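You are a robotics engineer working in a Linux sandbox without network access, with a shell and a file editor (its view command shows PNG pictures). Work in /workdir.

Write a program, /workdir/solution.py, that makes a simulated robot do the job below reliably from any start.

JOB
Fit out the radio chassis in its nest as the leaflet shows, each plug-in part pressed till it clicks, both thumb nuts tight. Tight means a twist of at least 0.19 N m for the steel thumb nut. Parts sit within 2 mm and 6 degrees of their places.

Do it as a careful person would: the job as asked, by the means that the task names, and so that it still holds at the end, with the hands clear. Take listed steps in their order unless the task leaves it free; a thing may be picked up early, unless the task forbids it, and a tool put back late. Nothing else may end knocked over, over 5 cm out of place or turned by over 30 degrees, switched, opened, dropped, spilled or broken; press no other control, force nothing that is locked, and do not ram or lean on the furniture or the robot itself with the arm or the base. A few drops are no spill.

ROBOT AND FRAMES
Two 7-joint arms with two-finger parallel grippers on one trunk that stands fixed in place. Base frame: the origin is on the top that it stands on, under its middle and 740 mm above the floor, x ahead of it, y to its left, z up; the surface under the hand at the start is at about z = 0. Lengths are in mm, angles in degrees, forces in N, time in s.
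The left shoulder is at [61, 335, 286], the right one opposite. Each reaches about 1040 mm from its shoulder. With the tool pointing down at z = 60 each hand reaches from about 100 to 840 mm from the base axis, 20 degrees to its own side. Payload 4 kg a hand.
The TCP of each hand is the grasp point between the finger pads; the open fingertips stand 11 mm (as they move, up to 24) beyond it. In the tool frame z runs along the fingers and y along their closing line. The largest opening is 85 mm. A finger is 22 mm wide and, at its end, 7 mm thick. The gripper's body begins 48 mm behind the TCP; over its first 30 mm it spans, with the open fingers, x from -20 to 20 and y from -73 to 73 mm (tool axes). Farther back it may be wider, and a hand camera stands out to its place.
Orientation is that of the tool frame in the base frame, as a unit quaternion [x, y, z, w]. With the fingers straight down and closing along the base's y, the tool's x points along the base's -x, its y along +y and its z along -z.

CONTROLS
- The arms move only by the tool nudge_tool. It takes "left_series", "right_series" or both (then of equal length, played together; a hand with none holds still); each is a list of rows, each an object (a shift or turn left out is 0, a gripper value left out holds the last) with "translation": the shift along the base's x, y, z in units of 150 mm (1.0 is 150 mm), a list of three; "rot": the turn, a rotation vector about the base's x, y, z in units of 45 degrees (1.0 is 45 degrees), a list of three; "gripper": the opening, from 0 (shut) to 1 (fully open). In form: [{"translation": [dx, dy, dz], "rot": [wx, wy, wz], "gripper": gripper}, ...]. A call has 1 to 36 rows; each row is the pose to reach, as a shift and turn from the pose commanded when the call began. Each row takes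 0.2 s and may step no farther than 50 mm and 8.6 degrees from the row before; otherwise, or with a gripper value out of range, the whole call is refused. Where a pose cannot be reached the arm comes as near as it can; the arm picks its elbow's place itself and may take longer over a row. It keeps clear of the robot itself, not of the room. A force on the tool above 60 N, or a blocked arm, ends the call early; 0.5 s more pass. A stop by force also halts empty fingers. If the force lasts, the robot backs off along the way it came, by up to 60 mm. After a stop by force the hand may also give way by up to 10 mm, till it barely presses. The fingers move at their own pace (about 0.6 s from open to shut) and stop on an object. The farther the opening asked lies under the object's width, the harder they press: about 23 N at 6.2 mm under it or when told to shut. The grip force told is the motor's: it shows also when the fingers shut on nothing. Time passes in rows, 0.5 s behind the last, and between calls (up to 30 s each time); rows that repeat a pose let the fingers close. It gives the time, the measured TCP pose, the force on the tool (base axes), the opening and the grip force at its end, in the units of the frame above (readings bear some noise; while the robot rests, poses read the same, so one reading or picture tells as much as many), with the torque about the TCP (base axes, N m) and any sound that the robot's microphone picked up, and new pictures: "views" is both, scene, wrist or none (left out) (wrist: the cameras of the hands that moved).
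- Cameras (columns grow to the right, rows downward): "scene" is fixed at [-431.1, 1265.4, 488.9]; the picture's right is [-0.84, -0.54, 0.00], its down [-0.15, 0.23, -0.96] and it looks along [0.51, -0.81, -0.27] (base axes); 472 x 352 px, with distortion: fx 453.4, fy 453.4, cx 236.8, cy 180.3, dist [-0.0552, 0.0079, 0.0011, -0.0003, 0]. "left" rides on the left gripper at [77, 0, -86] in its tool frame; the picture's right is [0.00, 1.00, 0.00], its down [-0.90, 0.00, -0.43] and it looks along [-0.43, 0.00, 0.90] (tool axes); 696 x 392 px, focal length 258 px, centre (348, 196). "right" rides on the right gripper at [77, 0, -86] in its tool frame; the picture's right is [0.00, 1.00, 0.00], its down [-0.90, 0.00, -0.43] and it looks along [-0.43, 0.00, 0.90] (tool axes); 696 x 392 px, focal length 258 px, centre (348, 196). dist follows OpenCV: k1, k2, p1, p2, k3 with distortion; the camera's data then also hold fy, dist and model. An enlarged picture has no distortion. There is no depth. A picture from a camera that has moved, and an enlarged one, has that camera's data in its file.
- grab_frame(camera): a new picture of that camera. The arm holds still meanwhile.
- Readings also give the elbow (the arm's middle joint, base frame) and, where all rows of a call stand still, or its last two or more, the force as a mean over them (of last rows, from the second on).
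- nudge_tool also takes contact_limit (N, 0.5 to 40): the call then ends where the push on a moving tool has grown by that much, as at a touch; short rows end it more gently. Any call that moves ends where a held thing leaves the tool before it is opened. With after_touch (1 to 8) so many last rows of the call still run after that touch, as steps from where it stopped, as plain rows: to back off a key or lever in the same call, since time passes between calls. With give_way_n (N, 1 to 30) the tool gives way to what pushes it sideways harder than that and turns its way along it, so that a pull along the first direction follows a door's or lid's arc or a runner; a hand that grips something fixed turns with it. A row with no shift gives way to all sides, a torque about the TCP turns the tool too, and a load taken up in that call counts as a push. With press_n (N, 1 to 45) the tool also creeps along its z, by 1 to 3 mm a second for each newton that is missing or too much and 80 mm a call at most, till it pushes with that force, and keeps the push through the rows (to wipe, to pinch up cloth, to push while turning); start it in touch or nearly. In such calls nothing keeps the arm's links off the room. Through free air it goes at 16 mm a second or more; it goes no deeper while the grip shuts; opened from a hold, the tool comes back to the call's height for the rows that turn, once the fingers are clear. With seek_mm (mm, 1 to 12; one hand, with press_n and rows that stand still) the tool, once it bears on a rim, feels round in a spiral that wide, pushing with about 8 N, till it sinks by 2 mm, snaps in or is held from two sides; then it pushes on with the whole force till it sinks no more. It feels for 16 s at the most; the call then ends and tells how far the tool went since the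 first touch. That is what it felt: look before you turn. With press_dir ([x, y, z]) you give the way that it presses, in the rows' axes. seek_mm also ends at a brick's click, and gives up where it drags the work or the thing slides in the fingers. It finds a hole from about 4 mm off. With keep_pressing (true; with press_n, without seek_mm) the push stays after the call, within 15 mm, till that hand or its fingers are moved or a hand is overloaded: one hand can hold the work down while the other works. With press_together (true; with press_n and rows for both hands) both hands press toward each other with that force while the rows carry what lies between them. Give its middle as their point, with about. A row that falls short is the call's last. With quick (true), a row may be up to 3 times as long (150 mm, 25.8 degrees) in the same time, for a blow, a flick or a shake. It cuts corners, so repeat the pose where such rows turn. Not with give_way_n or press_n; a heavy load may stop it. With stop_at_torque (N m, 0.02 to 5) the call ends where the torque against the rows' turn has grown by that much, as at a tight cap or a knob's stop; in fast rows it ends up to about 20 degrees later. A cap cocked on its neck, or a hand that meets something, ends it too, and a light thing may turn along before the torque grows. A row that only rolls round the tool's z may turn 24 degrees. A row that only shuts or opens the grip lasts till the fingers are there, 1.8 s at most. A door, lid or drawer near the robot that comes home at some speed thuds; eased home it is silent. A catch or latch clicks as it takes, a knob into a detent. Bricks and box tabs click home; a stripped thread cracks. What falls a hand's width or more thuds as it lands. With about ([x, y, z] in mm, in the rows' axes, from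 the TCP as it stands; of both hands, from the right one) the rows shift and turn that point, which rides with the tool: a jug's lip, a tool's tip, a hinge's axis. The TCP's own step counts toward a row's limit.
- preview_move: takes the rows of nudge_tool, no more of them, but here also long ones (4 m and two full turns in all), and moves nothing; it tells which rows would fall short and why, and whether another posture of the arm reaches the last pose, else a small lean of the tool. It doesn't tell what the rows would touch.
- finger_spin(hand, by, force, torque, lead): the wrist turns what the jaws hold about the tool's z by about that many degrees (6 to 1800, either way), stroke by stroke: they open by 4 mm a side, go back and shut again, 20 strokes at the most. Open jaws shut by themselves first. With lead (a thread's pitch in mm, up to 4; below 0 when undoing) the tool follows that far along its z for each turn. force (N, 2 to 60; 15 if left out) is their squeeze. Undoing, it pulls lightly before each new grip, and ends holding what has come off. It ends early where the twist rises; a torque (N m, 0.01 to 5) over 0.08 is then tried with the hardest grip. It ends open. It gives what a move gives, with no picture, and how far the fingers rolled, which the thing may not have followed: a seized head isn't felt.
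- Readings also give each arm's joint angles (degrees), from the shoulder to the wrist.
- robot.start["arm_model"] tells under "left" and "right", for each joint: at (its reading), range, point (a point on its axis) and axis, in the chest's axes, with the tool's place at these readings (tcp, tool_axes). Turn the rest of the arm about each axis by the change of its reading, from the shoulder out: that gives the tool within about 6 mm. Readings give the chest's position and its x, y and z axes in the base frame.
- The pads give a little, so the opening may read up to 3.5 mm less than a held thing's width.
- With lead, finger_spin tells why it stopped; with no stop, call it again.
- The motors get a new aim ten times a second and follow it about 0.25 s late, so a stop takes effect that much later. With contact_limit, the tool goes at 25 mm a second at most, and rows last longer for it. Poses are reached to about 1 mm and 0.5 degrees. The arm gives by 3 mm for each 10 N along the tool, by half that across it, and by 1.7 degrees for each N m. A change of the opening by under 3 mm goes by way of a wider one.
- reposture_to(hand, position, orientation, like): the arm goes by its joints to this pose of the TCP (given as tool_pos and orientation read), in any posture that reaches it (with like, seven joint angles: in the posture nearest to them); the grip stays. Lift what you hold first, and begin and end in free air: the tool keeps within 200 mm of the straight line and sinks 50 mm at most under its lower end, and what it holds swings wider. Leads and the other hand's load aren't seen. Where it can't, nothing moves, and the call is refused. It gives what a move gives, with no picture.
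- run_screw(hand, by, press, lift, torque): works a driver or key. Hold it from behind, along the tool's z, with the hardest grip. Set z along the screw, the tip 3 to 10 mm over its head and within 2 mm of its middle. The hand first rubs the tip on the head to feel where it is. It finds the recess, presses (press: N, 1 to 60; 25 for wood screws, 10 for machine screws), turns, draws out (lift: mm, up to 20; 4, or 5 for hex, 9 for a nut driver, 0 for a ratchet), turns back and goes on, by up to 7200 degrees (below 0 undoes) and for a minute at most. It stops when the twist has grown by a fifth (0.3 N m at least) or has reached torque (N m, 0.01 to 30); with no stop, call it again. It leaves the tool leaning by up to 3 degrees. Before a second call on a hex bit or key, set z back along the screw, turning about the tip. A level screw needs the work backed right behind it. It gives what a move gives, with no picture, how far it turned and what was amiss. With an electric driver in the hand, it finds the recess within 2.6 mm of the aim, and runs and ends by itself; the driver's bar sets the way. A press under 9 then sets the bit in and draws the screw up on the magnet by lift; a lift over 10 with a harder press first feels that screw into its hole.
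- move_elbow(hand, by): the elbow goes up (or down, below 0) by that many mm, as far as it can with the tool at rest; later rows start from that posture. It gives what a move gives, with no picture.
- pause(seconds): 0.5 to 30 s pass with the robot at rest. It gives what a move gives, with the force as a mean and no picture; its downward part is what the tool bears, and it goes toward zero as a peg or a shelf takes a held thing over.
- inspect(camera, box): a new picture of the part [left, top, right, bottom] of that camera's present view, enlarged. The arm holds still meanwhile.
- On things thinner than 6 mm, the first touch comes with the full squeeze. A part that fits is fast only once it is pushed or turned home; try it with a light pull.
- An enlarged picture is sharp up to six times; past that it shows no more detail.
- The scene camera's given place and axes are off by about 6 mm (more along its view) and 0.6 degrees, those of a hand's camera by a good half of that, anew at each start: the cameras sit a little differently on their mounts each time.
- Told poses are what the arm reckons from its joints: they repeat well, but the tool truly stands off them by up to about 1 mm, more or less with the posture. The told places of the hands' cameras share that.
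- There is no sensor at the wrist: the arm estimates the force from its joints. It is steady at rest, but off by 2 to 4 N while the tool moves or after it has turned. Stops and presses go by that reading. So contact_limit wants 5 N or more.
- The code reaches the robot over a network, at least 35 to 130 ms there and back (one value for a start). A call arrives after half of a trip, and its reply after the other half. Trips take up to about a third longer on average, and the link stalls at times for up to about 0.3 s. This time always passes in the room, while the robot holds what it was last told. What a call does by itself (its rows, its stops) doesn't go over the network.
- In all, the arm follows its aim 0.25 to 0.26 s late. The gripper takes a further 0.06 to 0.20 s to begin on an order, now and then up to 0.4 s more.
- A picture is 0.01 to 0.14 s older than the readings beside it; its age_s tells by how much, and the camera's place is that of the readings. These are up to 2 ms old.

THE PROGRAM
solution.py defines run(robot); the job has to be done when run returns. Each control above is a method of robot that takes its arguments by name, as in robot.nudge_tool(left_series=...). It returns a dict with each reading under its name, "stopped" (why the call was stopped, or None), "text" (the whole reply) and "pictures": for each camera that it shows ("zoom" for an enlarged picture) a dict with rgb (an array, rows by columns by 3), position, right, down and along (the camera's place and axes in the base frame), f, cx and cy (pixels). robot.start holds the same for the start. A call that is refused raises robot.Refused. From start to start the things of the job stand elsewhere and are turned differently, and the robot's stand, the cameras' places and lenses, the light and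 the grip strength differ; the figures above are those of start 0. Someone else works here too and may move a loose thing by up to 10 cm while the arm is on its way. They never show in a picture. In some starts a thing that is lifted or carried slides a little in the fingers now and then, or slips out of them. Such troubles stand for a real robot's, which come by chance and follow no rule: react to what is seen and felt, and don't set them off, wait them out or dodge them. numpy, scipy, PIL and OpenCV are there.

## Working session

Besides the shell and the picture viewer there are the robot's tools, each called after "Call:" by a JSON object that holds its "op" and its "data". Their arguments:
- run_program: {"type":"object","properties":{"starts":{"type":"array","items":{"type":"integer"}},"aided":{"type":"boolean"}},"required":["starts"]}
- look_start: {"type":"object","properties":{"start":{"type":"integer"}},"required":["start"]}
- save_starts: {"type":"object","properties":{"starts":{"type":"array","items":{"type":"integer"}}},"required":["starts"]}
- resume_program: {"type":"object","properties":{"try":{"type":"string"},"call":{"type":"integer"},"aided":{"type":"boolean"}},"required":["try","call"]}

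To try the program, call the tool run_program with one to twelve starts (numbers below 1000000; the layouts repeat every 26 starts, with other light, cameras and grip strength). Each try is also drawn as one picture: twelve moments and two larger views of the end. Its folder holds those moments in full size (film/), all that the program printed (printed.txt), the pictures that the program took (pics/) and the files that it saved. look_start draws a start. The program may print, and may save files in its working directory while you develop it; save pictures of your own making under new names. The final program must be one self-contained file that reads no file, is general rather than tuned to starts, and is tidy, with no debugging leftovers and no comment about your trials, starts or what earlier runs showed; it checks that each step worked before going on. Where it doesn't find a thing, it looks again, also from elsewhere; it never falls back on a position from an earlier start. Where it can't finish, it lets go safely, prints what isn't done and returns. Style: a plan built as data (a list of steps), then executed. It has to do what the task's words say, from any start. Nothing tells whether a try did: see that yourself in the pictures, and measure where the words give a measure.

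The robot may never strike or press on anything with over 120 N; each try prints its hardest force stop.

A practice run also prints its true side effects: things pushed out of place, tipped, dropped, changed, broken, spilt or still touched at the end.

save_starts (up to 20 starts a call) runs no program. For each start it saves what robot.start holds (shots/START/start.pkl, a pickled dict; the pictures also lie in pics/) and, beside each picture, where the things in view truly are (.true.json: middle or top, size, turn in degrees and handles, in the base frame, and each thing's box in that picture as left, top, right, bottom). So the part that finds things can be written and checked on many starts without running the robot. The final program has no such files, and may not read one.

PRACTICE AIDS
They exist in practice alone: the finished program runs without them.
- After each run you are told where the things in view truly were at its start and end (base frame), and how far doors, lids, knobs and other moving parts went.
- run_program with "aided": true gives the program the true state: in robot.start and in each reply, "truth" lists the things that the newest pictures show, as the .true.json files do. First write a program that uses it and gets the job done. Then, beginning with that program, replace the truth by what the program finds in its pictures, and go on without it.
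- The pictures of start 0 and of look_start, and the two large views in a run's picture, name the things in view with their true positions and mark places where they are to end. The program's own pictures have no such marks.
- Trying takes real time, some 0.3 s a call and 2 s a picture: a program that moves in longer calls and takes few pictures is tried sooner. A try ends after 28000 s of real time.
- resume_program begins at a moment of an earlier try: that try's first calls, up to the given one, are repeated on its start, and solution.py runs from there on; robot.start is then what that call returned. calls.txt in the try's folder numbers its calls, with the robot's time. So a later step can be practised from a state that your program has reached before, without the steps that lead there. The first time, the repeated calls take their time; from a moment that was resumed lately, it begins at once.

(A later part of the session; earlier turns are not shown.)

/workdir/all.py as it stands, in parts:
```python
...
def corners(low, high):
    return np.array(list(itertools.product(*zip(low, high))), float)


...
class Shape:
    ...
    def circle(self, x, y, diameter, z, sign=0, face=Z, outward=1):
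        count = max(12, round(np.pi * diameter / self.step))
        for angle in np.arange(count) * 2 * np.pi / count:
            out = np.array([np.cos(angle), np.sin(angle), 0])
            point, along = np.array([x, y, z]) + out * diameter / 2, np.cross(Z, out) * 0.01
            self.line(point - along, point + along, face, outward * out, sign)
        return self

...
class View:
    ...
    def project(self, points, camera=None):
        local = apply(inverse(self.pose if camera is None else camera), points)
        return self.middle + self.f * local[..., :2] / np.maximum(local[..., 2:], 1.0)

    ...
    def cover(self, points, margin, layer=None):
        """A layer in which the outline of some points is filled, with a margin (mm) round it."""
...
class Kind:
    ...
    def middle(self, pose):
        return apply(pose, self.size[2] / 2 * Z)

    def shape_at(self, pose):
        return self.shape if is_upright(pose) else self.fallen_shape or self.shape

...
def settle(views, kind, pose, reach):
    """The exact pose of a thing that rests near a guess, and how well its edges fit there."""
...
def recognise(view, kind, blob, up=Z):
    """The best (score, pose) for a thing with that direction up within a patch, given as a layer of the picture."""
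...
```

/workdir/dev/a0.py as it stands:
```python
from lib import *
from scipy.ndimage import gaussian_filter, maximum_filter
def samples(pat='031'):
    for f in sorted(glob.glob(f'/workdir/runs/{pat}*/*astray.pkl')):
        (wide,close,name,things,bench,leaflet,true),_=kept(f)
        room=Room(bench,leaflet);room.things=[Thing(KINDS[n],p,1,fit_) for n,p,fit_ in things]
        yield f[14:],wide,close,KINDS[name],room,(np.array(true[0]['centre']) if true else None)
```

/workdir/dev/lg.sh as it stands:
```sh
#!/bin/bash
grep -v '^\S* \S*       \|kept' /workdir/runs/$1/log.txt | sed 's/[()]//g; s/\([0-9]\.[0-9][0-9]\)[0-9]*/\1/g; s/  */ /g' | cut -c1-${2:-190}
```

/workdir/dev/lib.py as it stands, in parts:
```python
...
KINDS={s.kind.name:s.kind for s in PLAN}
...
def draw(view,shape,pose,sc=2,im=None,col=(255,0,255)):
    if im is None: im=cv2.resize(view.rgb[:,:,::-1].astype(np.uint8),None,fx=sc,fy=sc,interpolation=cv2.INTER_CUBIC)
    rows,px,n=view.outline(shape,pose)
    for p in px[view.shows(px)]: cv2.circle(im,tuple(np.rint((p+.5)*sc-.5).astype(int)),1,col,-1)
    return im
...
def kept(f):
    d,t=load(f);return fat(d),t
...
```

```bash
cd /workdir; for s in 198 199 200 201; do echo "== $s"; grep -E "DROPPED|RECOVERED|FAILED|ASTRAY|TROUBLE|skip|examine|set down" runs/032_start$s/log.txt | sed 's/[()]//g; s/  */ /g' | cut -c1-170 | head -60; done; tail -4 runs/032_start197/calls.txt | cut -c1-250; ls runs/032_start197 | tail -8
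```

```text
== 198
[135 #67] examine green main board 0 views 1.0 [0., 0., 1.], [196.82, -16.3 , 23.79] was [0. 0. 1.] [196.82 -16.3 23.79]
[278 #137] DROPPED grey speaker connector [ 328.82 -137.84 95.3 ] [[334.0, -138.0, 41.0], [-6., 47., 41.]]
[422 #202] examine grey speaker connector 4 views 0.22335810495568098 [0., 0., 1.], [ 623.97, -457.59, 12. ] was [-0. -0. -1.] [ 615.76 -451.89 12. ]
[623 #297] ASTRAY grey speaker connector [ 337.89 -139.7 34.5 ] 0.7280053759473465 [ 333.56, -138.74, 40.44], [0., 0., 1.], 0.48826431628537986
[669 #310] set down -0.24015815754141556
[702 #324] examine grey speaker connector 4 views 0.5820429476730844 [0., 0., 1.], [ 430.56, -102.29, 12. ] was [0. 0. 1.] [ 430.78 -102.35 12. ]
[740 #342] RECOVERED grey speaker connector
[883 #415] DROPPED gold shield can [318.24 -89.19 95.5 ] [[338.0, -56.0, 13.0], [-61., 108., 13.]]
[1103 #528] ASTRAY gold shield can [337.89 -61.7 19.5 ] 0.6262064157836649 [337.19, -57.07, 13.23], [0., 0., 1.], 47.09015958881746
[1146 #542] set down -0.05805325427623842
[1210 #563] examine gold shield can 4 views 0.6002158859448367 [0., 0., 1.], [ 178.99, -246.42, 8. ] was [0. 0. 1.] [ 177.76 -246.5 8. ]
[1256 #580] RECOVERED gold shield can
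[1287 #593] examine black heat sink 4 views 0.45497704370962333 [0., 0., 1.], [ 448.4 , -346.88, 13. ] was [0. 0. 1.] [ 447.62 -346.56 13. ]
[1422 #664] DROPPED green blade fuse [ 329.86 -240.51 95.1 ] [[331.0, -244.0, 34.0], [ 67., -30., 34.]]
[1698 #759] ASTRAY green blade fuse [ 268.89 -166.7 31.5 ] 0.29045464170968144 [ 277.21, -174.76, 24.19], [0., 1., 0.], 71.23022837045572
[1750 #771] ASTRAY green blade fuse [ 295.89 -136.7 31.5 ] 0.16429446673807527 [ 286.48, -137.46, 14.64], [1., 0., 0.], 82.25858307361526
[1795 #785] ASTRAY green blade fuse [ 340.89 -181.7 31.5 ] 0.2980807799526746 [ 334.65, -190.3 , 21.68], [0., 0., 1.], 12.630559123395939
[1833 #797] ASTRAY green blade fuse [ 316.89 -223.7 28.5 ] 0.3130794722603433 [ 317.17, -227.5 , 19.22], [0., 1., 0.], 86.69806175955578
[2030 #872] FAILED green blade fuse the green blade fuse is nowhere to be seen
[2205 #953] DROPPED hold-down bridge [ 282.57 -159.62 95. ] [[270.0, -175.0, 30.0], [-25., -24., 30.]]
[2470 #1051] ASTRAY hold-down bridge [ 256.89 -160.7 37.5 ] 0.6826578514427054 [ 270.21, -175.19, 40.56], [0., 0., 1.], 5.209881362901635
[2470 #1051] TROUBLE the hold-down bridge is out of reach
[2720 #1151] ASTRAY hold-down bridge [ 256.89 -160.7 37.5 ] 0.6993696267858289 [ 270.33, -175.14, 40.42], [0., 0., 1.], 3.88825291956288
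[2720 #1151] TROUBLE the hold-down bridge is out of reach
[3034 #1263] ASTRAY hold-down bridge [ 253.89 -157.7 37.5 ] 0.690321788520254 [ 270.44, -175.14, 40.43], [0., 0., 1.], 4.115488512999351
[3034 #1263] TROUBLE the hold-down bridge is out of reach
[3333 #1367] ASTRAY hold-down bridge [ 253.89 -157.7 37.5 ] 0.6690402634557778 [ 270.3 , -175.13, 40.75], [0., 0., 1.], 3.641344982401435
[3333 #1367] TROUBLE the hold-down bridge is out of reach
[3649 #1467] ASTRAY hold-down bridge [ 253.89 -157.7 37.5 ] 0.6917638616746249 [ 270.32, -175.12, 40.48], [0., 0., 1.], 4.214673905375977
[3649 #1467] TROUBLE the hold-down bridge is out of reach
[3914 #1563] ASTRAY hold-down bridge [ 256.89 -160.7 37.5 ] 0.6792855175152553 [ 270.28, -174.97, 40.66], [0., 0., 1.], 2.642407050766664
[3914 #1563] TROUBLE the hold-down bridge is out of reach
[4237 #1675] ASTRAY hold-down bridge [ 256.89 -160.7 37.5 ] 0.6821928183212322 [ 270.26, -175.17, 40.65], [0., 0., 1.], 4.066848946567567
[4237 #1675] TROUBLE the hold-down bridge is out of reach
[4529 #1771] ASTRAY hold-down bridge [ 253.89 -157.7 37.5 ] 0.6961119591777593 [ 270.33, -175.11, 40.32], [0., 0., 1.], 4.296831532111235
[4529 #1771] TROUBLE the hold-down bridge is out of reach
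[4795 #1866] ASTRAY hold-down bridge [ 256.89 -160.7 37.5 ] 0.6927859191454301 [ 270.22, -175.2 , 40.56], [0., 0., 1.], 4.340334298172844
[4795 #1866] TROUBLE the hold-down bridge is out of reach
[5061 #1965] ASTRAY hold-down bridge [ 256.89 -160.7 37.5 ] 0.6939632520243457 [ 270.33, -175.05, 40.47], [0., 0., 1.], 3.5984165819212035
[5061 #1965] TROUBLE the hold-down bridge is out of reach
[5344 #2065] ASTRAY hold-down bridge [ 256.89 -160.7 37.5 ] 0.6702302510527188 [ 270.35, -175.1 , 40.45], [0., 0., 1.], 2.9367954598540065
[5344 #2065] TROUBLE the hold-down bridge is out of reach
[5660 #2171] ASTRAY hold-down bridge [ 253.89 -157.7 37.5 ] 0.6895326359351452 [ 270.32, -175.17, 40.57], [0., 0., 1.], 4.651301821349523
[5660 #2171] TROUBLE the hold-down bridge is out of reach
[5996 #2281] ASTRAY hold-down bridge [ 256.89 -160.7 37.5 ] 0.6954228047006121 [ 270.36, -175.21, 40.65], [0., 0., 1.], 5.0504013816940425
[5996 #2281] TROUBLE the hold-down bridge is out of reach
== 199
[250 #119] DROPPED brown power connector [341.79 203.2 94.9 ] [[328.0, 287.0, 7.0], [-128., 36., 7.]]
[302 #140] examine brown power connector 4 views 0.5166961760811982 [0., 1., 0.], [328.5 , 286.33, 7. ] was [0. 1. 0.] [327.78 287.12 7. ]
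[343 #155] set down -1.5280646023215354
[380 #171] examine brown power connector 4 views 0.572846078954524 [0., 0., 1.], [142.91, 160.14, 12. ] was [0. 0. 1.] [142.68 159.66 12. ]
[420 #190] RECOVERED brown power connector
[453 #204] set down 0.3016676657105535
[584 #266] skip the robot refused a move: it found no way there; nothing moved
[719 #326] examine black heat sink 4 views 0.5166944097944606 [0., 0., 1.], [ 156.04, -204.8 , 13. ] was [0. 0. 1.] [ 155.43 -203.13 13. ]
[816 #378] DROPPED orange relay [265.29 182.71 95.5 ] [[43.0, 124.0, 8.0], [ 35., -249., 8.], [245.0, 144.0, 33.0], [ 15., -47., 33.]]
[867 #399] examine orange relay 4 views 0.5857942718966136 [0., 1., 0.], [ 42.68, 124.88, 7.5 ] was [0. 1. 0.] [ 42.91 122.39 7.5 ]
[915 #414] set down 0.37707704960139665
[946 #428] examine orange relay 4 views 0.7253431546839396 [0., 0., 1.], [162.37, 159.92, 11. ] was [0. 0. 1.] [162.68 159.59 11. ]
[983 #445] RECOVERED orange relay
[1115 #515] DROPPED white spacer [303.76 94.15 95.5 ] [[292.0, 232.0, 38.0], [-73., -0., 38.], [305.0, 92.0, 38.0], [67., 13., 38.]]
[1294 #601] ASTRAY white spacer [304.08 89.86 34.5 ] 0.9254949235027592 [304.62, 92.18, 38.09], [0., 0., 1.], 0.11279624821918528
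[1345 #614] set down 0.3788036892654745
[1373 #628] examine white spacer 4 views 0.8354450969066919 [0., 0., 1.], [162.84, 159.86, 15.5 ] was [0. 0. 1.] [162.68 159.59 15.5 ]
[1401 #645] RECOVERED white spacer
[1777 #714] set down -0.5206247230141905
== 200
[179 #83] DROPPED green main board [285.42 167.21 95.08] [[398.0, 161.0, 30.0], [ 1., 107., 30.]]
[424 #209] ASTRAY green main board [375.33 161.22 40.5 ] 0.7655880965003546 [397.92, 162.94, 30.92], [0., 0., 1.], 12.377883947897576
[509 #241] RECOVERED green main board
[520 #246] TROUBLE the brown power connector is no longer where it was
[581 #272] examine brown power connector 4 views 0.4478260621902865 [0., 0., 1.], [496.09, 229.44, 12. ] was [0. 0. 1.] [495.03 230.43 12. ]
[581 #272] TROUBLE the brown power connector is out of reach
[642 #296] examine brown power connector 4 views 0.5560537401505555 [0., 0., 1.], [495.94, 229.58, 12. ] was [-0. -0. -1.] [495.1 230.28 12. ]
[642 #296] TROUBLE the brown power connector is out of reach
[704 #320] examine brown power connector 4 views 0.5215768843899499 [0., 0., 1.], [496.02, 229.49, 12. ] was [-0. -0. -1.] [494.88 230.13 12. ]
[704 #320] TROUBLE the brown power connector is out of reach
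[766 #344] examine brown power connector 4 views 0.45315600665635686 [0., 0., 1.], [495.76, 229.53, 12. ] was [-0. -0. -1.] [494.72 230.33 12. ]
[766 #344] TROUBLE the brown power connector is out of reach
[826 #368] examine brown power connector 4 views 0.4741957938208715 [0., 0., 1.], [496.03, 229.42, 12. ] was [-0. -0. -1.] [494.79 230.3 12. ]
[826 #368] TROUBLE the brown power connector is out of reach
[888 #392] examine brown power connector 4 views 0.5417697623439461 [0., 0., 1.], [496. , 229.66, 12. ] was [-0. -0. -1.] [494.8 230.47 12. ]
[888 #392] TROUBLE the brown power connector is out of reach
[947 #416] examine brown power connector 4 views 0.4580883070553169 [0., 0., 1.], [495.72, 229.25, 12. ] was [-0. -0. -1.] [494.69 230.36 12. ]
[947 #416] TROUBLE the brown power connector is out of reach
[1009 #440] examine brown power connector 4 views 0.46576916330886536 [0., 0., 1.], [496.01, 229.4 , 12. ] was [-0. -0. -1.] [494.75 230.38 12. ]
[1009 #440] TROUBLE the brown power connector is out of reach
[1067 #464] examine brown power connector 4 views 0.5031437321248008 [0., 0., 1.], [495.98, 229.58, 12. ] was [-0. -0. -1.] [494.79 230.32 12. ]
[1067 #464] TROUBLE the brown power connector is out of reach
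[1125 #488] examine brown power connector 4 views 0.5324668788611773 [0., 0., 1.], [495.99, 229.54, 12. ] was [-0. -0. -1.] [494.85 230.49 12. ]
[1125 #488] TROUBLE the brown power connector is out of reach
[1185 #512] examine brown power connector 4 views 0.39459442074487283 [0., 0., 1.], [495.74, 229.29, 12. ] was [-0. -0. -1.] [495.02 230.2 12. ]
[1445 #633] ASTRAY brown power connector [498.99 229.54 16.5 ] 0.7109070692386372 [495.74, 229.52, 11.37], [0., 0., 1.], 0.355068842589891
[1489 #646] set down -0.4945548933136976
[1525 #660] examine brown power connector 4 views 0.48347163918623937 [0., 0., 1.], [341.4 , 6.67, 12. ] was [0. 0. 1.] [341.19 6.99 12. ]
[1606 #695] set down -0.0042697725038287615
[1750 #754] examine silver tuner 4 views 0.5664451374913281 [0., 0., 1.], [ 103.27, -245.96, 15. ] was [0. 0. 1.] [ 101.19 -246.88 15. ]
[1789 #772] DROPPED silver tuner [271.19 245.82 94.59] [[149.0, 205.0, 7.0], [ -45., -142., 7.]]
[1839 #795] examine silver tuner 4 views 0.49584029495804743 [0., 1., 0.], [149.05, 204.54, 6.5 ] was [0. 1. 0.] [148.21 205.03 6.5 ]
[1881 #810] set down -0.3432248958157409
[1917 #825] examine silver tuner 4 views 0.4783859214576122 [0., 0., 1.], [140.31, 166.55, 15. ] was [0. 0. 1.] [140.4 166. 15. ]
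[1959 #841] RECOVERED silver tuner
[2028 #869] TROUBLE the gold shield can was not between the fingers
[2091 #897] examine gold shield can 4 views 0.6383098024300954 [0., 0., 1.], [208.52, 19.51, 8. ] was [-0. -0. -1.] [208.26 19.93 8. ]
[2162 #927] examine black heat sink 4 views 0.5517862513985095 [0., 0., 1.], [109.13, 51.2 , 13. ] was [0. 0. 1.] [110.55 52.01 13. ]
[2250 #960] examine orange relay 4 views 0.5262018986538135 [0., 0., 1.], [ 48.7 , -148.33, 11. ] was [0. 0. 1.] [ 47.49 -149.17 11. ]
[2292 #979] DROPPED orange relay [242.78 146.83 95.2 ] [[245.0, 142.0, 34.0], [ 19., -46., 34.], [48.0, -149.0, 11.0], [ 308., -246., 11.]]
[2513 #1068] ASTRAY orange relay [243.33 152.22 34.5 ] 0.5339244641930219 [244.84, 141.89, 33.81], [0., 1., 0.], 60.366511949120905
[2557 #1081] set down 0.46475361830252737
[2604 #1097] examine orange relay 4 views 0.5082253299597949 [0., 1., 0.], [419.97, 169.31, 7.5 ] was [0. 1. 0.] [420.4 167.38 7.5 ]
[2642 #1114] RECOVERED orange relay
[2676 #1128] set down 0.06965358937242172
[2717 #1143] examine orange relay 4 views 0.5124449747619272 [0., 0., 1.], [420.51, 168.3 , 11. ] was [0. 0. 1.] [420.4 167.38 11. ]
[2862 #1216] DROPPED white spacer [338.43 201.07 94.2 ] [[153.0, 405.0, 16.0], [-245., -136., 16.], [341.0, 201.0, 61.0], [-39., 50., 61.]]
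[3109 #1306] ASTRAY white spacer [339.33 203.22 55.5 ] 0.3024774393679886 [338.52, 209.3 , 62.05], [0., 0., 1.], 24.871915843281975
[3146 #1319] ASTRAY white spacer [291.33 191.22 61.5 ] 0.07177186802609048 [291.12, 197.21, 50.44], [0., 1., 0.], 81.7939357368518
[3351 #1399] examine white spacer 4 views 0.5602507207246968 [0., 0., 1.], [152.29, 406.02, 15.5 ] was [0. 0. 1.] [151.63 403.83 15.5 ]
[3398 #1420] RECOVERED white spacer
[3654 #1512] ASTRAY white spacer [339.33 203.22 55.5 ] 0.33788460983057234 [341.83, 196.21, 63.59], [0., 0., 1.], 25.219774384724786
[3692 #1525] ASTRAY white spacer [291.33 191.22 61.5 ] 0.06638668116536252 [291.14, 197.29, 50.12], [0., 1., 0.], 80.73206482015276
[3739 #1538] ASTRAY white spacer [288.33 242.22 28.5 ] 0.17460350298499205 [292.18, 232.79, 19.44], [0., 1., 0.], 77.74708249518838
[3776 #1551] ASTRAY white spacer [291.33 227.22 58.5 ] 0.14495910061452807 [282.75, 236.22, 55.42], [0., 1., 0.], 68.11012335046885
[3831 #1572] examine white spacer 4 views 0.19414209128146573 [0., 1., 0.], [251.83, 432.21, 7. ] was [0. 1. 0.] [252.94 430.12 7. ]
[3987 #1635] FAILED white spacer the white spacer is nowhere to be seen
== 201
[247 #111] TROUBLE the brown power connector slipped out of the fingers
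[302 #137] examine brown power connector 4 views 0.5131580901760645 [0., 0., 1.], [388.54, 316.87, 12. ] was [-0. -0. -1.] [387.32 317.85 12. ]
[405 #190] DROPPED yellow phone connector [285.12 65.35 94.4 ] [[332.0, -83.0, 7.0], [244., 41., 7.]]
[446 #212] examine yellow phone connector 4 views 0.5757438404182508 [0., 1., 0.], [331.3 , -81.78, 7. ] was [0. 1. 0.] [331.45 -81.53 7. ]
[487 #226] set down 0.1749893821338837
[523 #240] examine yellow phone connector 4 views 0.7150333062653179 [0., 1., 0.], [331.4 , 4.23, 7. ] was [0. 1. 0.] [331.12 4.22 7. ]
[559 #255] set down 0.3473349036231923
[594 #269] examine yellow phone connector 4 views 0.63284997429083 [0., 0., 1.], [308.39, 304. , 12. ] was [0. 0. 1.] [308.43 304.03 12. ]
[636 #288] RECOVERED yellow phone connector
[676 #302] examine silver tuner 4 views 0.5524359120121113 [0., 0., 1.], [426.76, 86.03, 15. ] was [0. 0. 1.] [425.74 85.25 15. ]
[809 #370] examine black heat sink 4 views 0.421100993835756 [0., 0., 1.], [ 190.9 , -369.02, 13. ] was [0. 0. 1.] [ 191.06 -368.85 13. ]
[831 #373] skip there is no free way for the arm
[1017 #465] set down -0.11517048332440538
[1180 #558] DROPPED steel thumb nut [253.07 145.06 95.5 ] [[72.0, 112.0, 9.0], [ 49., -219., 9.], [363.0, -64.0, 9.0], [225., 72., 9.]]
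[1220 #576] examine steel thumb nut 4 views 0.48279901091127503 [-0., -0., -1.], [ 70.45, 112.7 , 8.5 ] was [-0. -0. -1.] [ 71.13 113.02 8.5 ]
[1241 #585] TROUBLE the steel thumb nut slipped out of the fingers
[1292 #610] examine steel thumb nut 4 views 0.5531695418938432 [-0., -0., -1.], [454.11, 225.2 , 8.5 ] was [-0. -0. -1.] [453.73 224.78 8.5 ]
[1342 #626] set down 0.5718546978719417
[1385 #642] examine steel thumb nut 4 views 0.6314365343385094 [0., 1., 0.], [428.96, 164.58, 12.3 ] was [0. 1. 0.] [429.68 165.11 12.3 ]
[1430 #658] set down 0.46541632271024014
[1464 #672] examine steel thumb nut 4 views 0.6352373014766274 [0., 0., 1.], [429.28, 164.62, 8.5 ] was [0. 0. 1.] [429.68 165.11 8.5 ]
[1719 #704] RECOVERED steel thumb nut
[1739 #714] TROUBLE the steel thumb nut slipped out of the fingers
[1795 #736] examine steel thumb nut 4 views 0.5268085903365086 [-0., -0., -1.], [436.88, 199.15, 8.5 ] was [-0. -0. -1.] [436.27 198.61 8.5 ]
[1838 #753] set down -0.5338219863922404
[1870 #767] examine steel thumb nut 4 views 0.54171509446404 [0., 1., 0.], [212.28, 5.88, 12.3 ] was [0. 1. 0.] [211.12 3.14 12.3 ]
[1926 #783] set down 0.4314514523338069
[1961 #797] examine steel thumb nut 4 views 0.7404035510539638 [0., 0., 1.], [429.8 , 164.88, 8.5 ] was [0. 0. 1.] [429.68 165.11 8.5 ]
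759 1598.7 s nudge_tool
760 1614.4 s reposture_to
761 1616.0 s nudge_tool
762 1616.1 s inspect
177_hover.pkl
calls.txt
film
film.png
log.txt
pics
printed.txt
solution.py
```

```bash
cd /workdir; ls runs/032_start197/pics | tail -4; wc -l runs/032_start197/calls.txt; tail -12 runs/032_start197/log.txt | cut -c1-200; free -g; grep -n "set down 10.5" -B12 runs/032_start194/log.txt | cut -c1-210
```

```text
805_zoom.json
805_zoom.png
828_zoom.json
828_zoom.png
762 runs/032_start197/calls.txt
[1584 #750]       r nudge [0. 0. 3.] g=-1 lim=None -> [349.3, -252.0, 216.3] w 84.7 F [0.2, -1.0, -0.4] 
[1586 #752]       l nudge [0. 0. 3.] g=-1 lim=None -> [221.5, 434.7, 178.1] w 40.0 F [-1.1, 0.2, 0.6] 
[1589 #753]       l repos [-84  38 -33 133 -10  50 148] -> [221.5, 376.8, 109.7] w 40.0 F [0.1, -0.6, -0.5] [-84  40 -34 132  -9  50 147] 
[1590 #754]       l nudge [  0.   0. -47.] g=-1 lim=None -> [221.0, 376.3, 62.9] w 40.0 F [-1.2, 0.1, -1.0] 
[1592 #755]       l nudge [  0.   0. -29.] g=-1 lim=6 -> [221.4, 377.1, 33.9] w 40.0 F [1.7, -2.0, 0.2] 
[1595 #756]       l nudge [  0.   0. -14.] g=-1 lim=6 -> [221.9, 377.1, 25.7] w 40.0 F [0.5, 0.9, -0.4] stopped in row 9 (left hand): the force on the tool changed by as much as was asked; the command
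[1596 #757]       l nudge [ 0.   0.  -5.5] g=-1 lim=6 -> [221.9, 377.3, 25.5] w 40.0 F [0.3, 0.9, 1.7] stopped in row 3 (left hand): the force on the tool changed by as much as was asked; the commande
[1596 #757] set down 0.29788715360554363
[1597 #758]       l nudge [0. 0. 0.] g=46 lim=None -> [221.8, 377.2, 25.5] w 45.9 F [-0.1, 0.7, 0.7] 
[1599 #759]       l nudge [ 0.  0. 85.] g=-1 lim=None -> [221.5, 377.0, 110.3] w 45.9 F [-2.9, 0.0, 1.6] 
[1614 #760]       l repos [  -6   24    0  138    3   33 -144] -> [246.8, 359.3, 70.2] w 45.9 F [-7.1, 3.4, 2.9] [  -5   24    2  138    2   33 -142] 
[1616 #761]       l nudge [0 0 0] g=85 lim=None -> [246.8, 359.3, 70.2] w 84.7 F [-7.2, 3.4, 3.0] 
               total        used        free      shared  buff/cache   available
Mem:               3           0           3           0           0           3
Swap:              0           0           0
395-[791 #353]    kept 085_hover
396-[793 #354]       l nudge [ 19.43   1.43 -50.  ] g=-1 lim=None -> [218.0, -43.4, 73.2] w 40.5 F [-0.8, 0.2, 1.5] 
397-[795 #355]       l nudge [  0.64  -1.99 -21.9 ] g=-1 lim=7 -> [219.0, -45.7, 51.6] w 40.5 F [0.8, -0.9, 1.1] 
398-[797 #356]       l nudge [0 0 0] g=0 lim=None -> [219.0, -45.7, 51.7] w 28.1 F [0.9, -0.9, 1.1] 
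399-[798 #357]       l nudge [ 0.  0. 50.] g=-1 lim=None -> [218.4, -45.7, 101.4] w 28.1 F [1.4, -0.6, -2.4] 
400-[799 #358]       l nudge [-21.01   0.28  45.  ] g=-1 lim=None -> [197.4, -45.6, 146.6] w 28.1 F [2.1, 0.1, -1.6] 
401-[803 #359]       l repos [ 57  14   0 135   0  31 123] -> [204.2, 107.8, 113.4] w 28.1 F [0.3, -0.6, -1.1] [ 53  15  -4 135   2  31 121] 
402-[805 #360]       l nudge [  0.22   0.   -49.89] g=-1 lim=None -> [204.3, 108.1, 63.4] w 28.1 F [-0.1, 1.3, 0.0] 
403-[807 #361]       l nudge [  0.   0. -29.] g=-1 lim=6 -> [204.4, 108.5, 36.1] w 28.1 F [0.2, -1.4, 2.0] stopped in row 9 (left hand): the force on the tool changed by as much as was asked; the commanded pose
404-[808 #362]       l nudge [ 0.   0.  -1.5] g=-1 lim=6 -> [204.4, 108.5, 36.1] w 28.1 F [-0.2, -0.2, 3.2] 
405-[809 #363]       l nudge [  0.   0. -14.] g=-1 lim=6 -> [204.4, 108.5, 36.1] w 28.1 F [-0.2, -0.4, 0.4] stopped in row 3 (left hand): the force on the tool changed by as much as was asked; the commanded pos
406-[810 #364]       l nudge [  0.    0.  -15.5] g=-1 lim=6 -> [204.3, 108.5, 36.1] w 28.1 F [-0.5, -0.1, 0.2] stopped in row 3 (left hand): the force on the tool changed by as much as was asked; the commanded 
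407:[810 #364] set down 10.502270395849383
```

View /workdir/runs/032_start194/film.png

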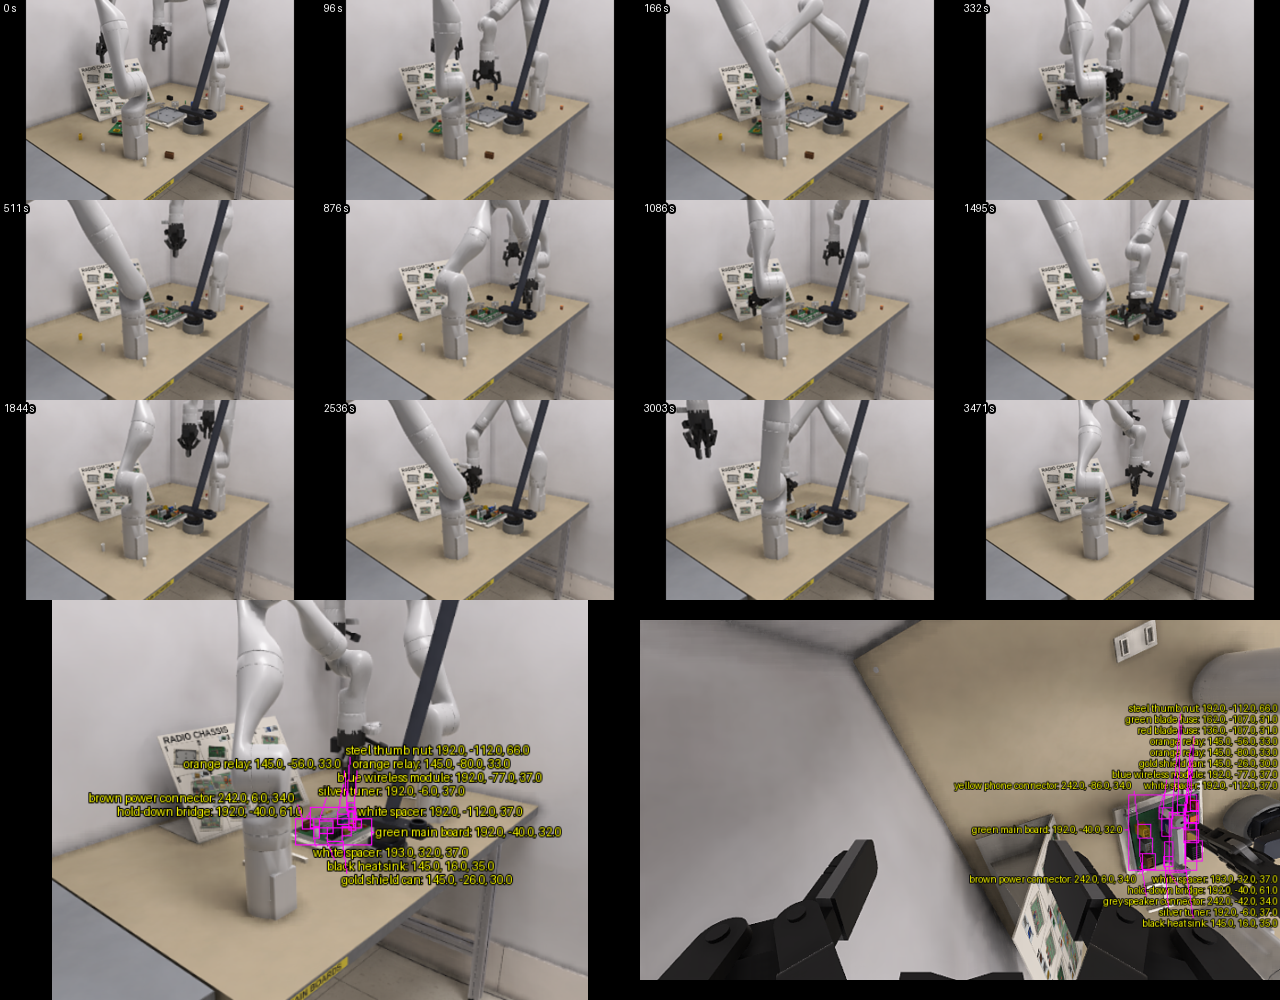

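```bash
cd /workdir; grep -E "set down" -B1 runs/032_start194/log.txt | grep -E "nudge" | cut -c1-110 | head -8; cd dev; cat > a8.py <<'EOF'
from a0 import *
f=sorted(glob.glob('../runs/032_start194/*wide.pkl'))[0]
(views,ref,name,mid,things,bench,leaflet),_=kept(f)
(b,l,th,cells,seen),_=kept(glob.glob('../runs/032_start194/*room.pkl')[0])
ims=[]
for v in views:
    im=v.rgb[:,:,::-1].astype(np.uint8).copy()
    for c,s in zip(cells,seen):
        p=v.project(c)
        if abs(p).max()<2000: cv2.circle(im,tuple(p.astype(int)),2,(0,200,0) if s else (0,0,255),-1)
    cv2.circle(im,tuple(v.project(np.array([204,108,0.])).astype(int)),8,(255,0,255),2)
    ims.append(cv2.resize(im,(640,int(640*im.shape[0]/im.shape[1]))))
h=min(i.shape[0] for i in ims)
cv2.imwrite('../pics/m.png',np.vstack([np.hstack([i[:h] for i in ims[:2]]),np.hstack([i[:h] for i in ims[2:4]])]))
print([v.rgb.shape for v in views])
EOF
python3 a8.py
```

```text
[810 #364]       l nudge [  0.    0.  -15.5] g=-1 lim=6 -> [204.3, 108.5, 36.1] w 28.1 F [-0.5, -0.1, 0.2] sto
[837 #374]       l nudge [ 0.   0.  -8.7] g=-1 lim=6 -> [40.3, -173.7, 29.3] w 28.1 F [0.2, 0.1, 0.7] stopped 
[926 #405]       l nudge [  0.    0.  -14.7] g=-1 lim=6 -> [220.4, 108.2, 36.5] w 28.1 F [0.2, -0.7, 0.7] stop
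[949 #414]       l nudge [ 0.  0. -5.] g=-1 lim=6 -> [57.5, -173.9, 25.8] w 28.1 F [0.2, 0.4, 0.4] stopped in 
[1031 #445]       l nudge [  0.     0.   -15.02] g=-1 lim=6 -> [215.3, 121.7, 36.3] w 28.1 F [-0.2, 0.3, 0.6] 
[1144 #488]       l nudge [ 0.    0.   -6.35] g=-1 lim=6 -> [342.3, 4.2, 29.2] w 28.1 F [-1.0, -0.1, -0.4] sto
[1462 #633]       l nudge [ 0.  0. -5.] g=-1 lim=6 -> [-17.7, 126.3, 26.2] w 26.0 F [-0.1, 0.0, 0.6] stopped i
[1559 #666]       r nudge [  0.     0.   -10.11] g=-1 lim=6 -> [185.2, 107.3, 30.3] w 26.0 F [0.6, 0.8, 0.6] s
[(392, 696, 3), (392, 696, 3), (392, 696, 3), (392, 696, 3)]
```

View /workdir/pics/m.png

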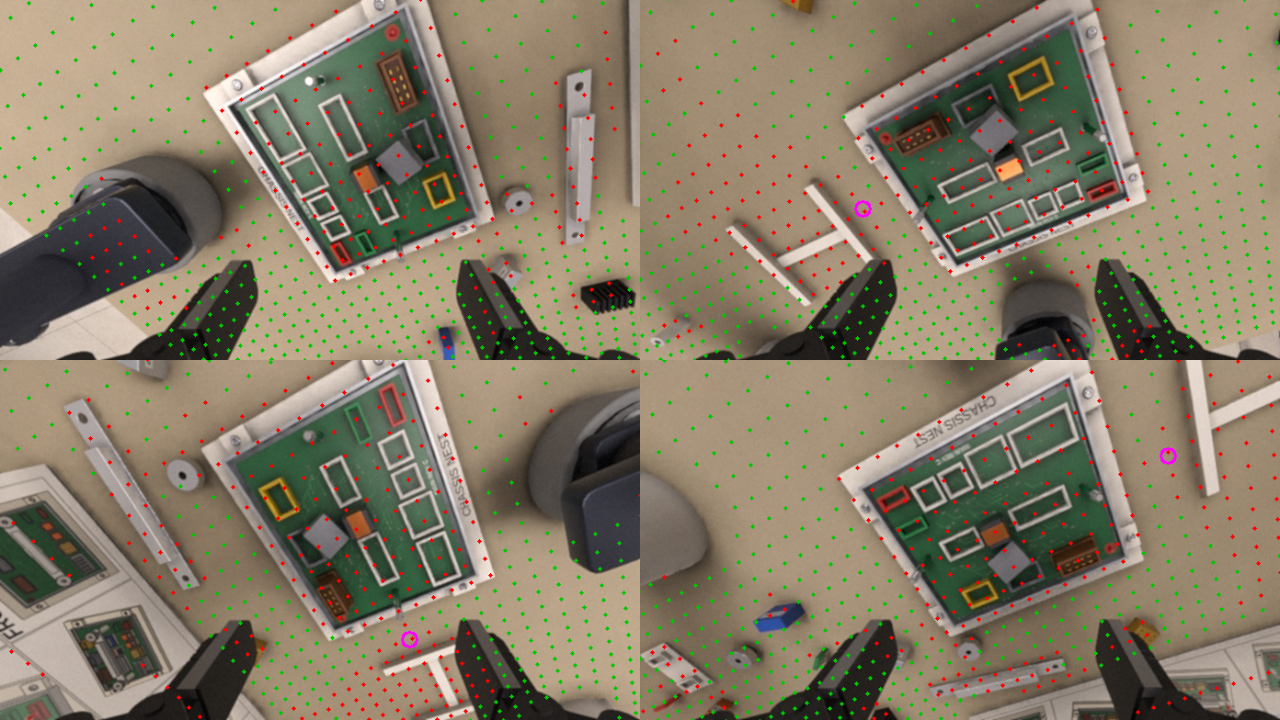

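```bash
dmesg 2>/dev/null | tail -5; cat /sys/fs/cgroup/memory.events /sys/fs/cgroup/memory.max /sys/fs/cgroup/memory.peak 2>/dev/null; free -m; nproc; cd /workdir; df -h . | tail -1; du -sh runs; for s in 194 195 196 197 198 199 200 201; do stat -c '%n %w %y' runs/032_start$s/log.txt; done; grep -c "scan" runs/032_start*/log.txt
```

```text
               total        used        free      shared  buff/cache   available
Mem:            3987         396        3480          13         351        3590
Swap:              0           0           0
2
/dev/vda        252G  9.1G   73G  12% /
6.8G	runs
runs/032_start194/log.txt 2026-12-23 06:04:23.417387289 +0000 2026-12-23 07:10:20.009209603 +0000
runs/032_start195/log.txt 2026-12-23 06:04:21.617387370 +0000 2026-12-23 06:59:56.253237615 +0000
runs/032_start196/log.txt 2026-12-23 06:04:27.585387102 +0000 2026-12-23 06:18:57.705348026 +0000
runs/032_start197/log.txt 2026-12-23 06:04:05.873388077 +0000 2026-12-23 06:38:14.115092540 +0000
runs/032_start198/log.txt 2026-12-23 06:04:06.789388036 +0000 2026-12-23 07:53:31.217093235 +0000
runs/032_start199/log.txt 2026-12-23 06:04:07.477388005 +0000 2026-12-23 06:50:10.001263943 +0000
runs/032_start200/log.txt 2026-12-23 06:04:07.213388017 +0000 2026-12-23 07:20:01.361183495 +0000
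runs/032_start201/log.txt 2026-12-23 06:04:24.073387260 +0000 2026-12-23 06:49:51.557264771 +0000
runs/032_start194/log.txt:52
runs/032_start195/log.txt:57
runs/032_start196/log.txt:33
runs/032_start197/log.txt:55
runs/032_start198/log.txt:247
runs/032_start199/log.txt:21
runs/032_start200/log.txt:114
runs/032_start201/log.txt:11
```

```bash
cd /workdir; grep -B3 "examine gold" runs/032_start197/log.txt | cut -c1-250 | grep -E "likes|examine|identify"; grep -A1 "examine gold" runs/032_start197/log.txt | grep kept; grep "identify.*gold" runs/032_start197/log.txt | cut -c1-200; cd dev; cat > a9.py <<'EOF'
from a0 import *
f=sys.argv[1]
(views,name,was,pose),truth=kept(f);kind=KINDS[name]
print([t for t in truth if t['name']==name])
ims=[]
for v in views:
    im=draw(v,kind.shape_at(pose),pose,1);im[v.hidden>0]//=2
    ims.append(cv2.resize(im,(600,int(600*im.shape[0]/im.shape[1]))))
h=min(i.shape[0] for i in ims)
cv2.imwrite('../pics/m.png',np.vstack([np.hstack([i[:h] for i in ims[:2]]),np.hstack([i[:h] for i in ims[2:4]])]))
near=kind.middle(was);region = near + corners(-np.ones(3), np.ones(3)) * (max(kind.size) / 2 + 4)
for v in views:
    print([(round(s,2), p is not None and round(settle(views,kind,p,3)[1],2)) for up in kind.ups for s,p in [recognise(v,kind,v.cover(region,0)>0,up)]])
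EOF
python3 a9.py $(ls ../runs/032_start197/*study.pkl | sed -n 5p)
```

```text
[982 #459] likes [(([0., 0., 1.]), (0.25), (0.1235753)), (([0., 0., 1.]), (0.15), (0.018087156)), (([0., 1., 0.]), (0.2), (0.08920338)), (([0., 1., 0.]), (0.11), (-0.019439407)), (([0., 1., 0.]), (0.21), (0.106057234)), (([0., 1., 0.]), (0.11), (0.03
[982 #459] examine gold shield can 4 views 0.2512209719932677 (([0., 0., 1.]), ([310.99, -23.83,   8.  ])) was [-0. -0. -1.] [311.17 -24.99   8.  ]
[1326 #622] likes [(([0., 0., 1.]), (0.26), (0.15289319)), (([0., 1., 0.]), (0.2), (0.1274209)), (([0., 1., 0.]), (0.2), (0.03308417)), (([1., 0., 0.]), (0.17), (0.0029076785)), (([1., 0., 0.]), (0.17), (0.027311325)), (([-0., -0., -1.]), (0.27), Non
[1326 #622] examine gold shield can 4 views 0.2570847013922316 (([0., 0., 1.]), ([310.86, -24.13,   8.  ])) was [-0. -0. -1.] [310.52 -23.92   8.  ]
[982 #459]    kept 092_study
[1326 #622]    kept 143_study
[85 #36] identify [271.84 568.8   10.  ] [('yellow p', (0.81)), ('gold shi', (0.13))]
[121 #54] identify [ 241.82 -198.62   10.  ] [('white sp', (0.16)), ('gold shi', (0.1)), ('brown po', (0.1)), ('orange r', (0.04))]
[154 #71] identify [ 242.35 -200.08   10.  ] [('gold shi', (0.75)), ('yellow p', (0.21)), ('orange r', (0.06)), ('brown po', (0.04))]
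[926 #436] identify [311.31 -27.95  10.  ] [('gold shi', (0.2)), ('gold shi', (0.2)), ('gold shi', (0.13)), ('gold shi', (0.1))]
[939 #444] identify [313.07 -25.54  10.  ] [('gold shi', (0.38)), ('gold shi', (0.38)), ('gold shi', (0.26)), ('gold shi', (0.11))]
[1265 #589] identify [357.85  17.29  10.  ] [('hold-dow', (0.81)), ('gold shi', (0.53)), ('gold shi', (0.53)), ('gold shi', (0.18))]
[1265 #591] identify [311.5  -24.26  10.  ] [('gold shi', (0.39)), ('gold shi', (0.38)), ('gold shi', (0.15)), ('gold shi', (0.12))]
[{'name': 'gold shield can', 'centre': [310.0, -24.0, 11.0], 'size': [26.0, 22.0, 16.0], 'yaw': -149.0, 'tilt': 16, 'foot_top_z': [0.0, 21.0]}]
[(np.float64(0.3), np.float64(0.24)), (np.float64(0.08), np.float64(0.13)), (np.float64(0.07), np.float64(0.18)), (np.float64(0.32), np.float64(0.25))]
[(np.float64(0.39), np.float64(0.25)), (np.float64(0.31), np.float64(0.2)), (np.float64(0.22), np.float64(0.18)), (np.float64(0.41), np.float64(0.25))]
[(np.float64(0.36), np.float64(0.2)), (np.float64(0.19), np.float64(0.2)), (np.float64(0.31), np.float64(0.19)), (np.float64(0.38), np.float64(0.22))]
[(np.float64(0.34), np.float64(0.2)), (np.float64(0.12), np.float64(0.22)), (np.float64(0.13), np.float64(0.19)), (np.float64(0.36), np.float64(0.22))]
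```

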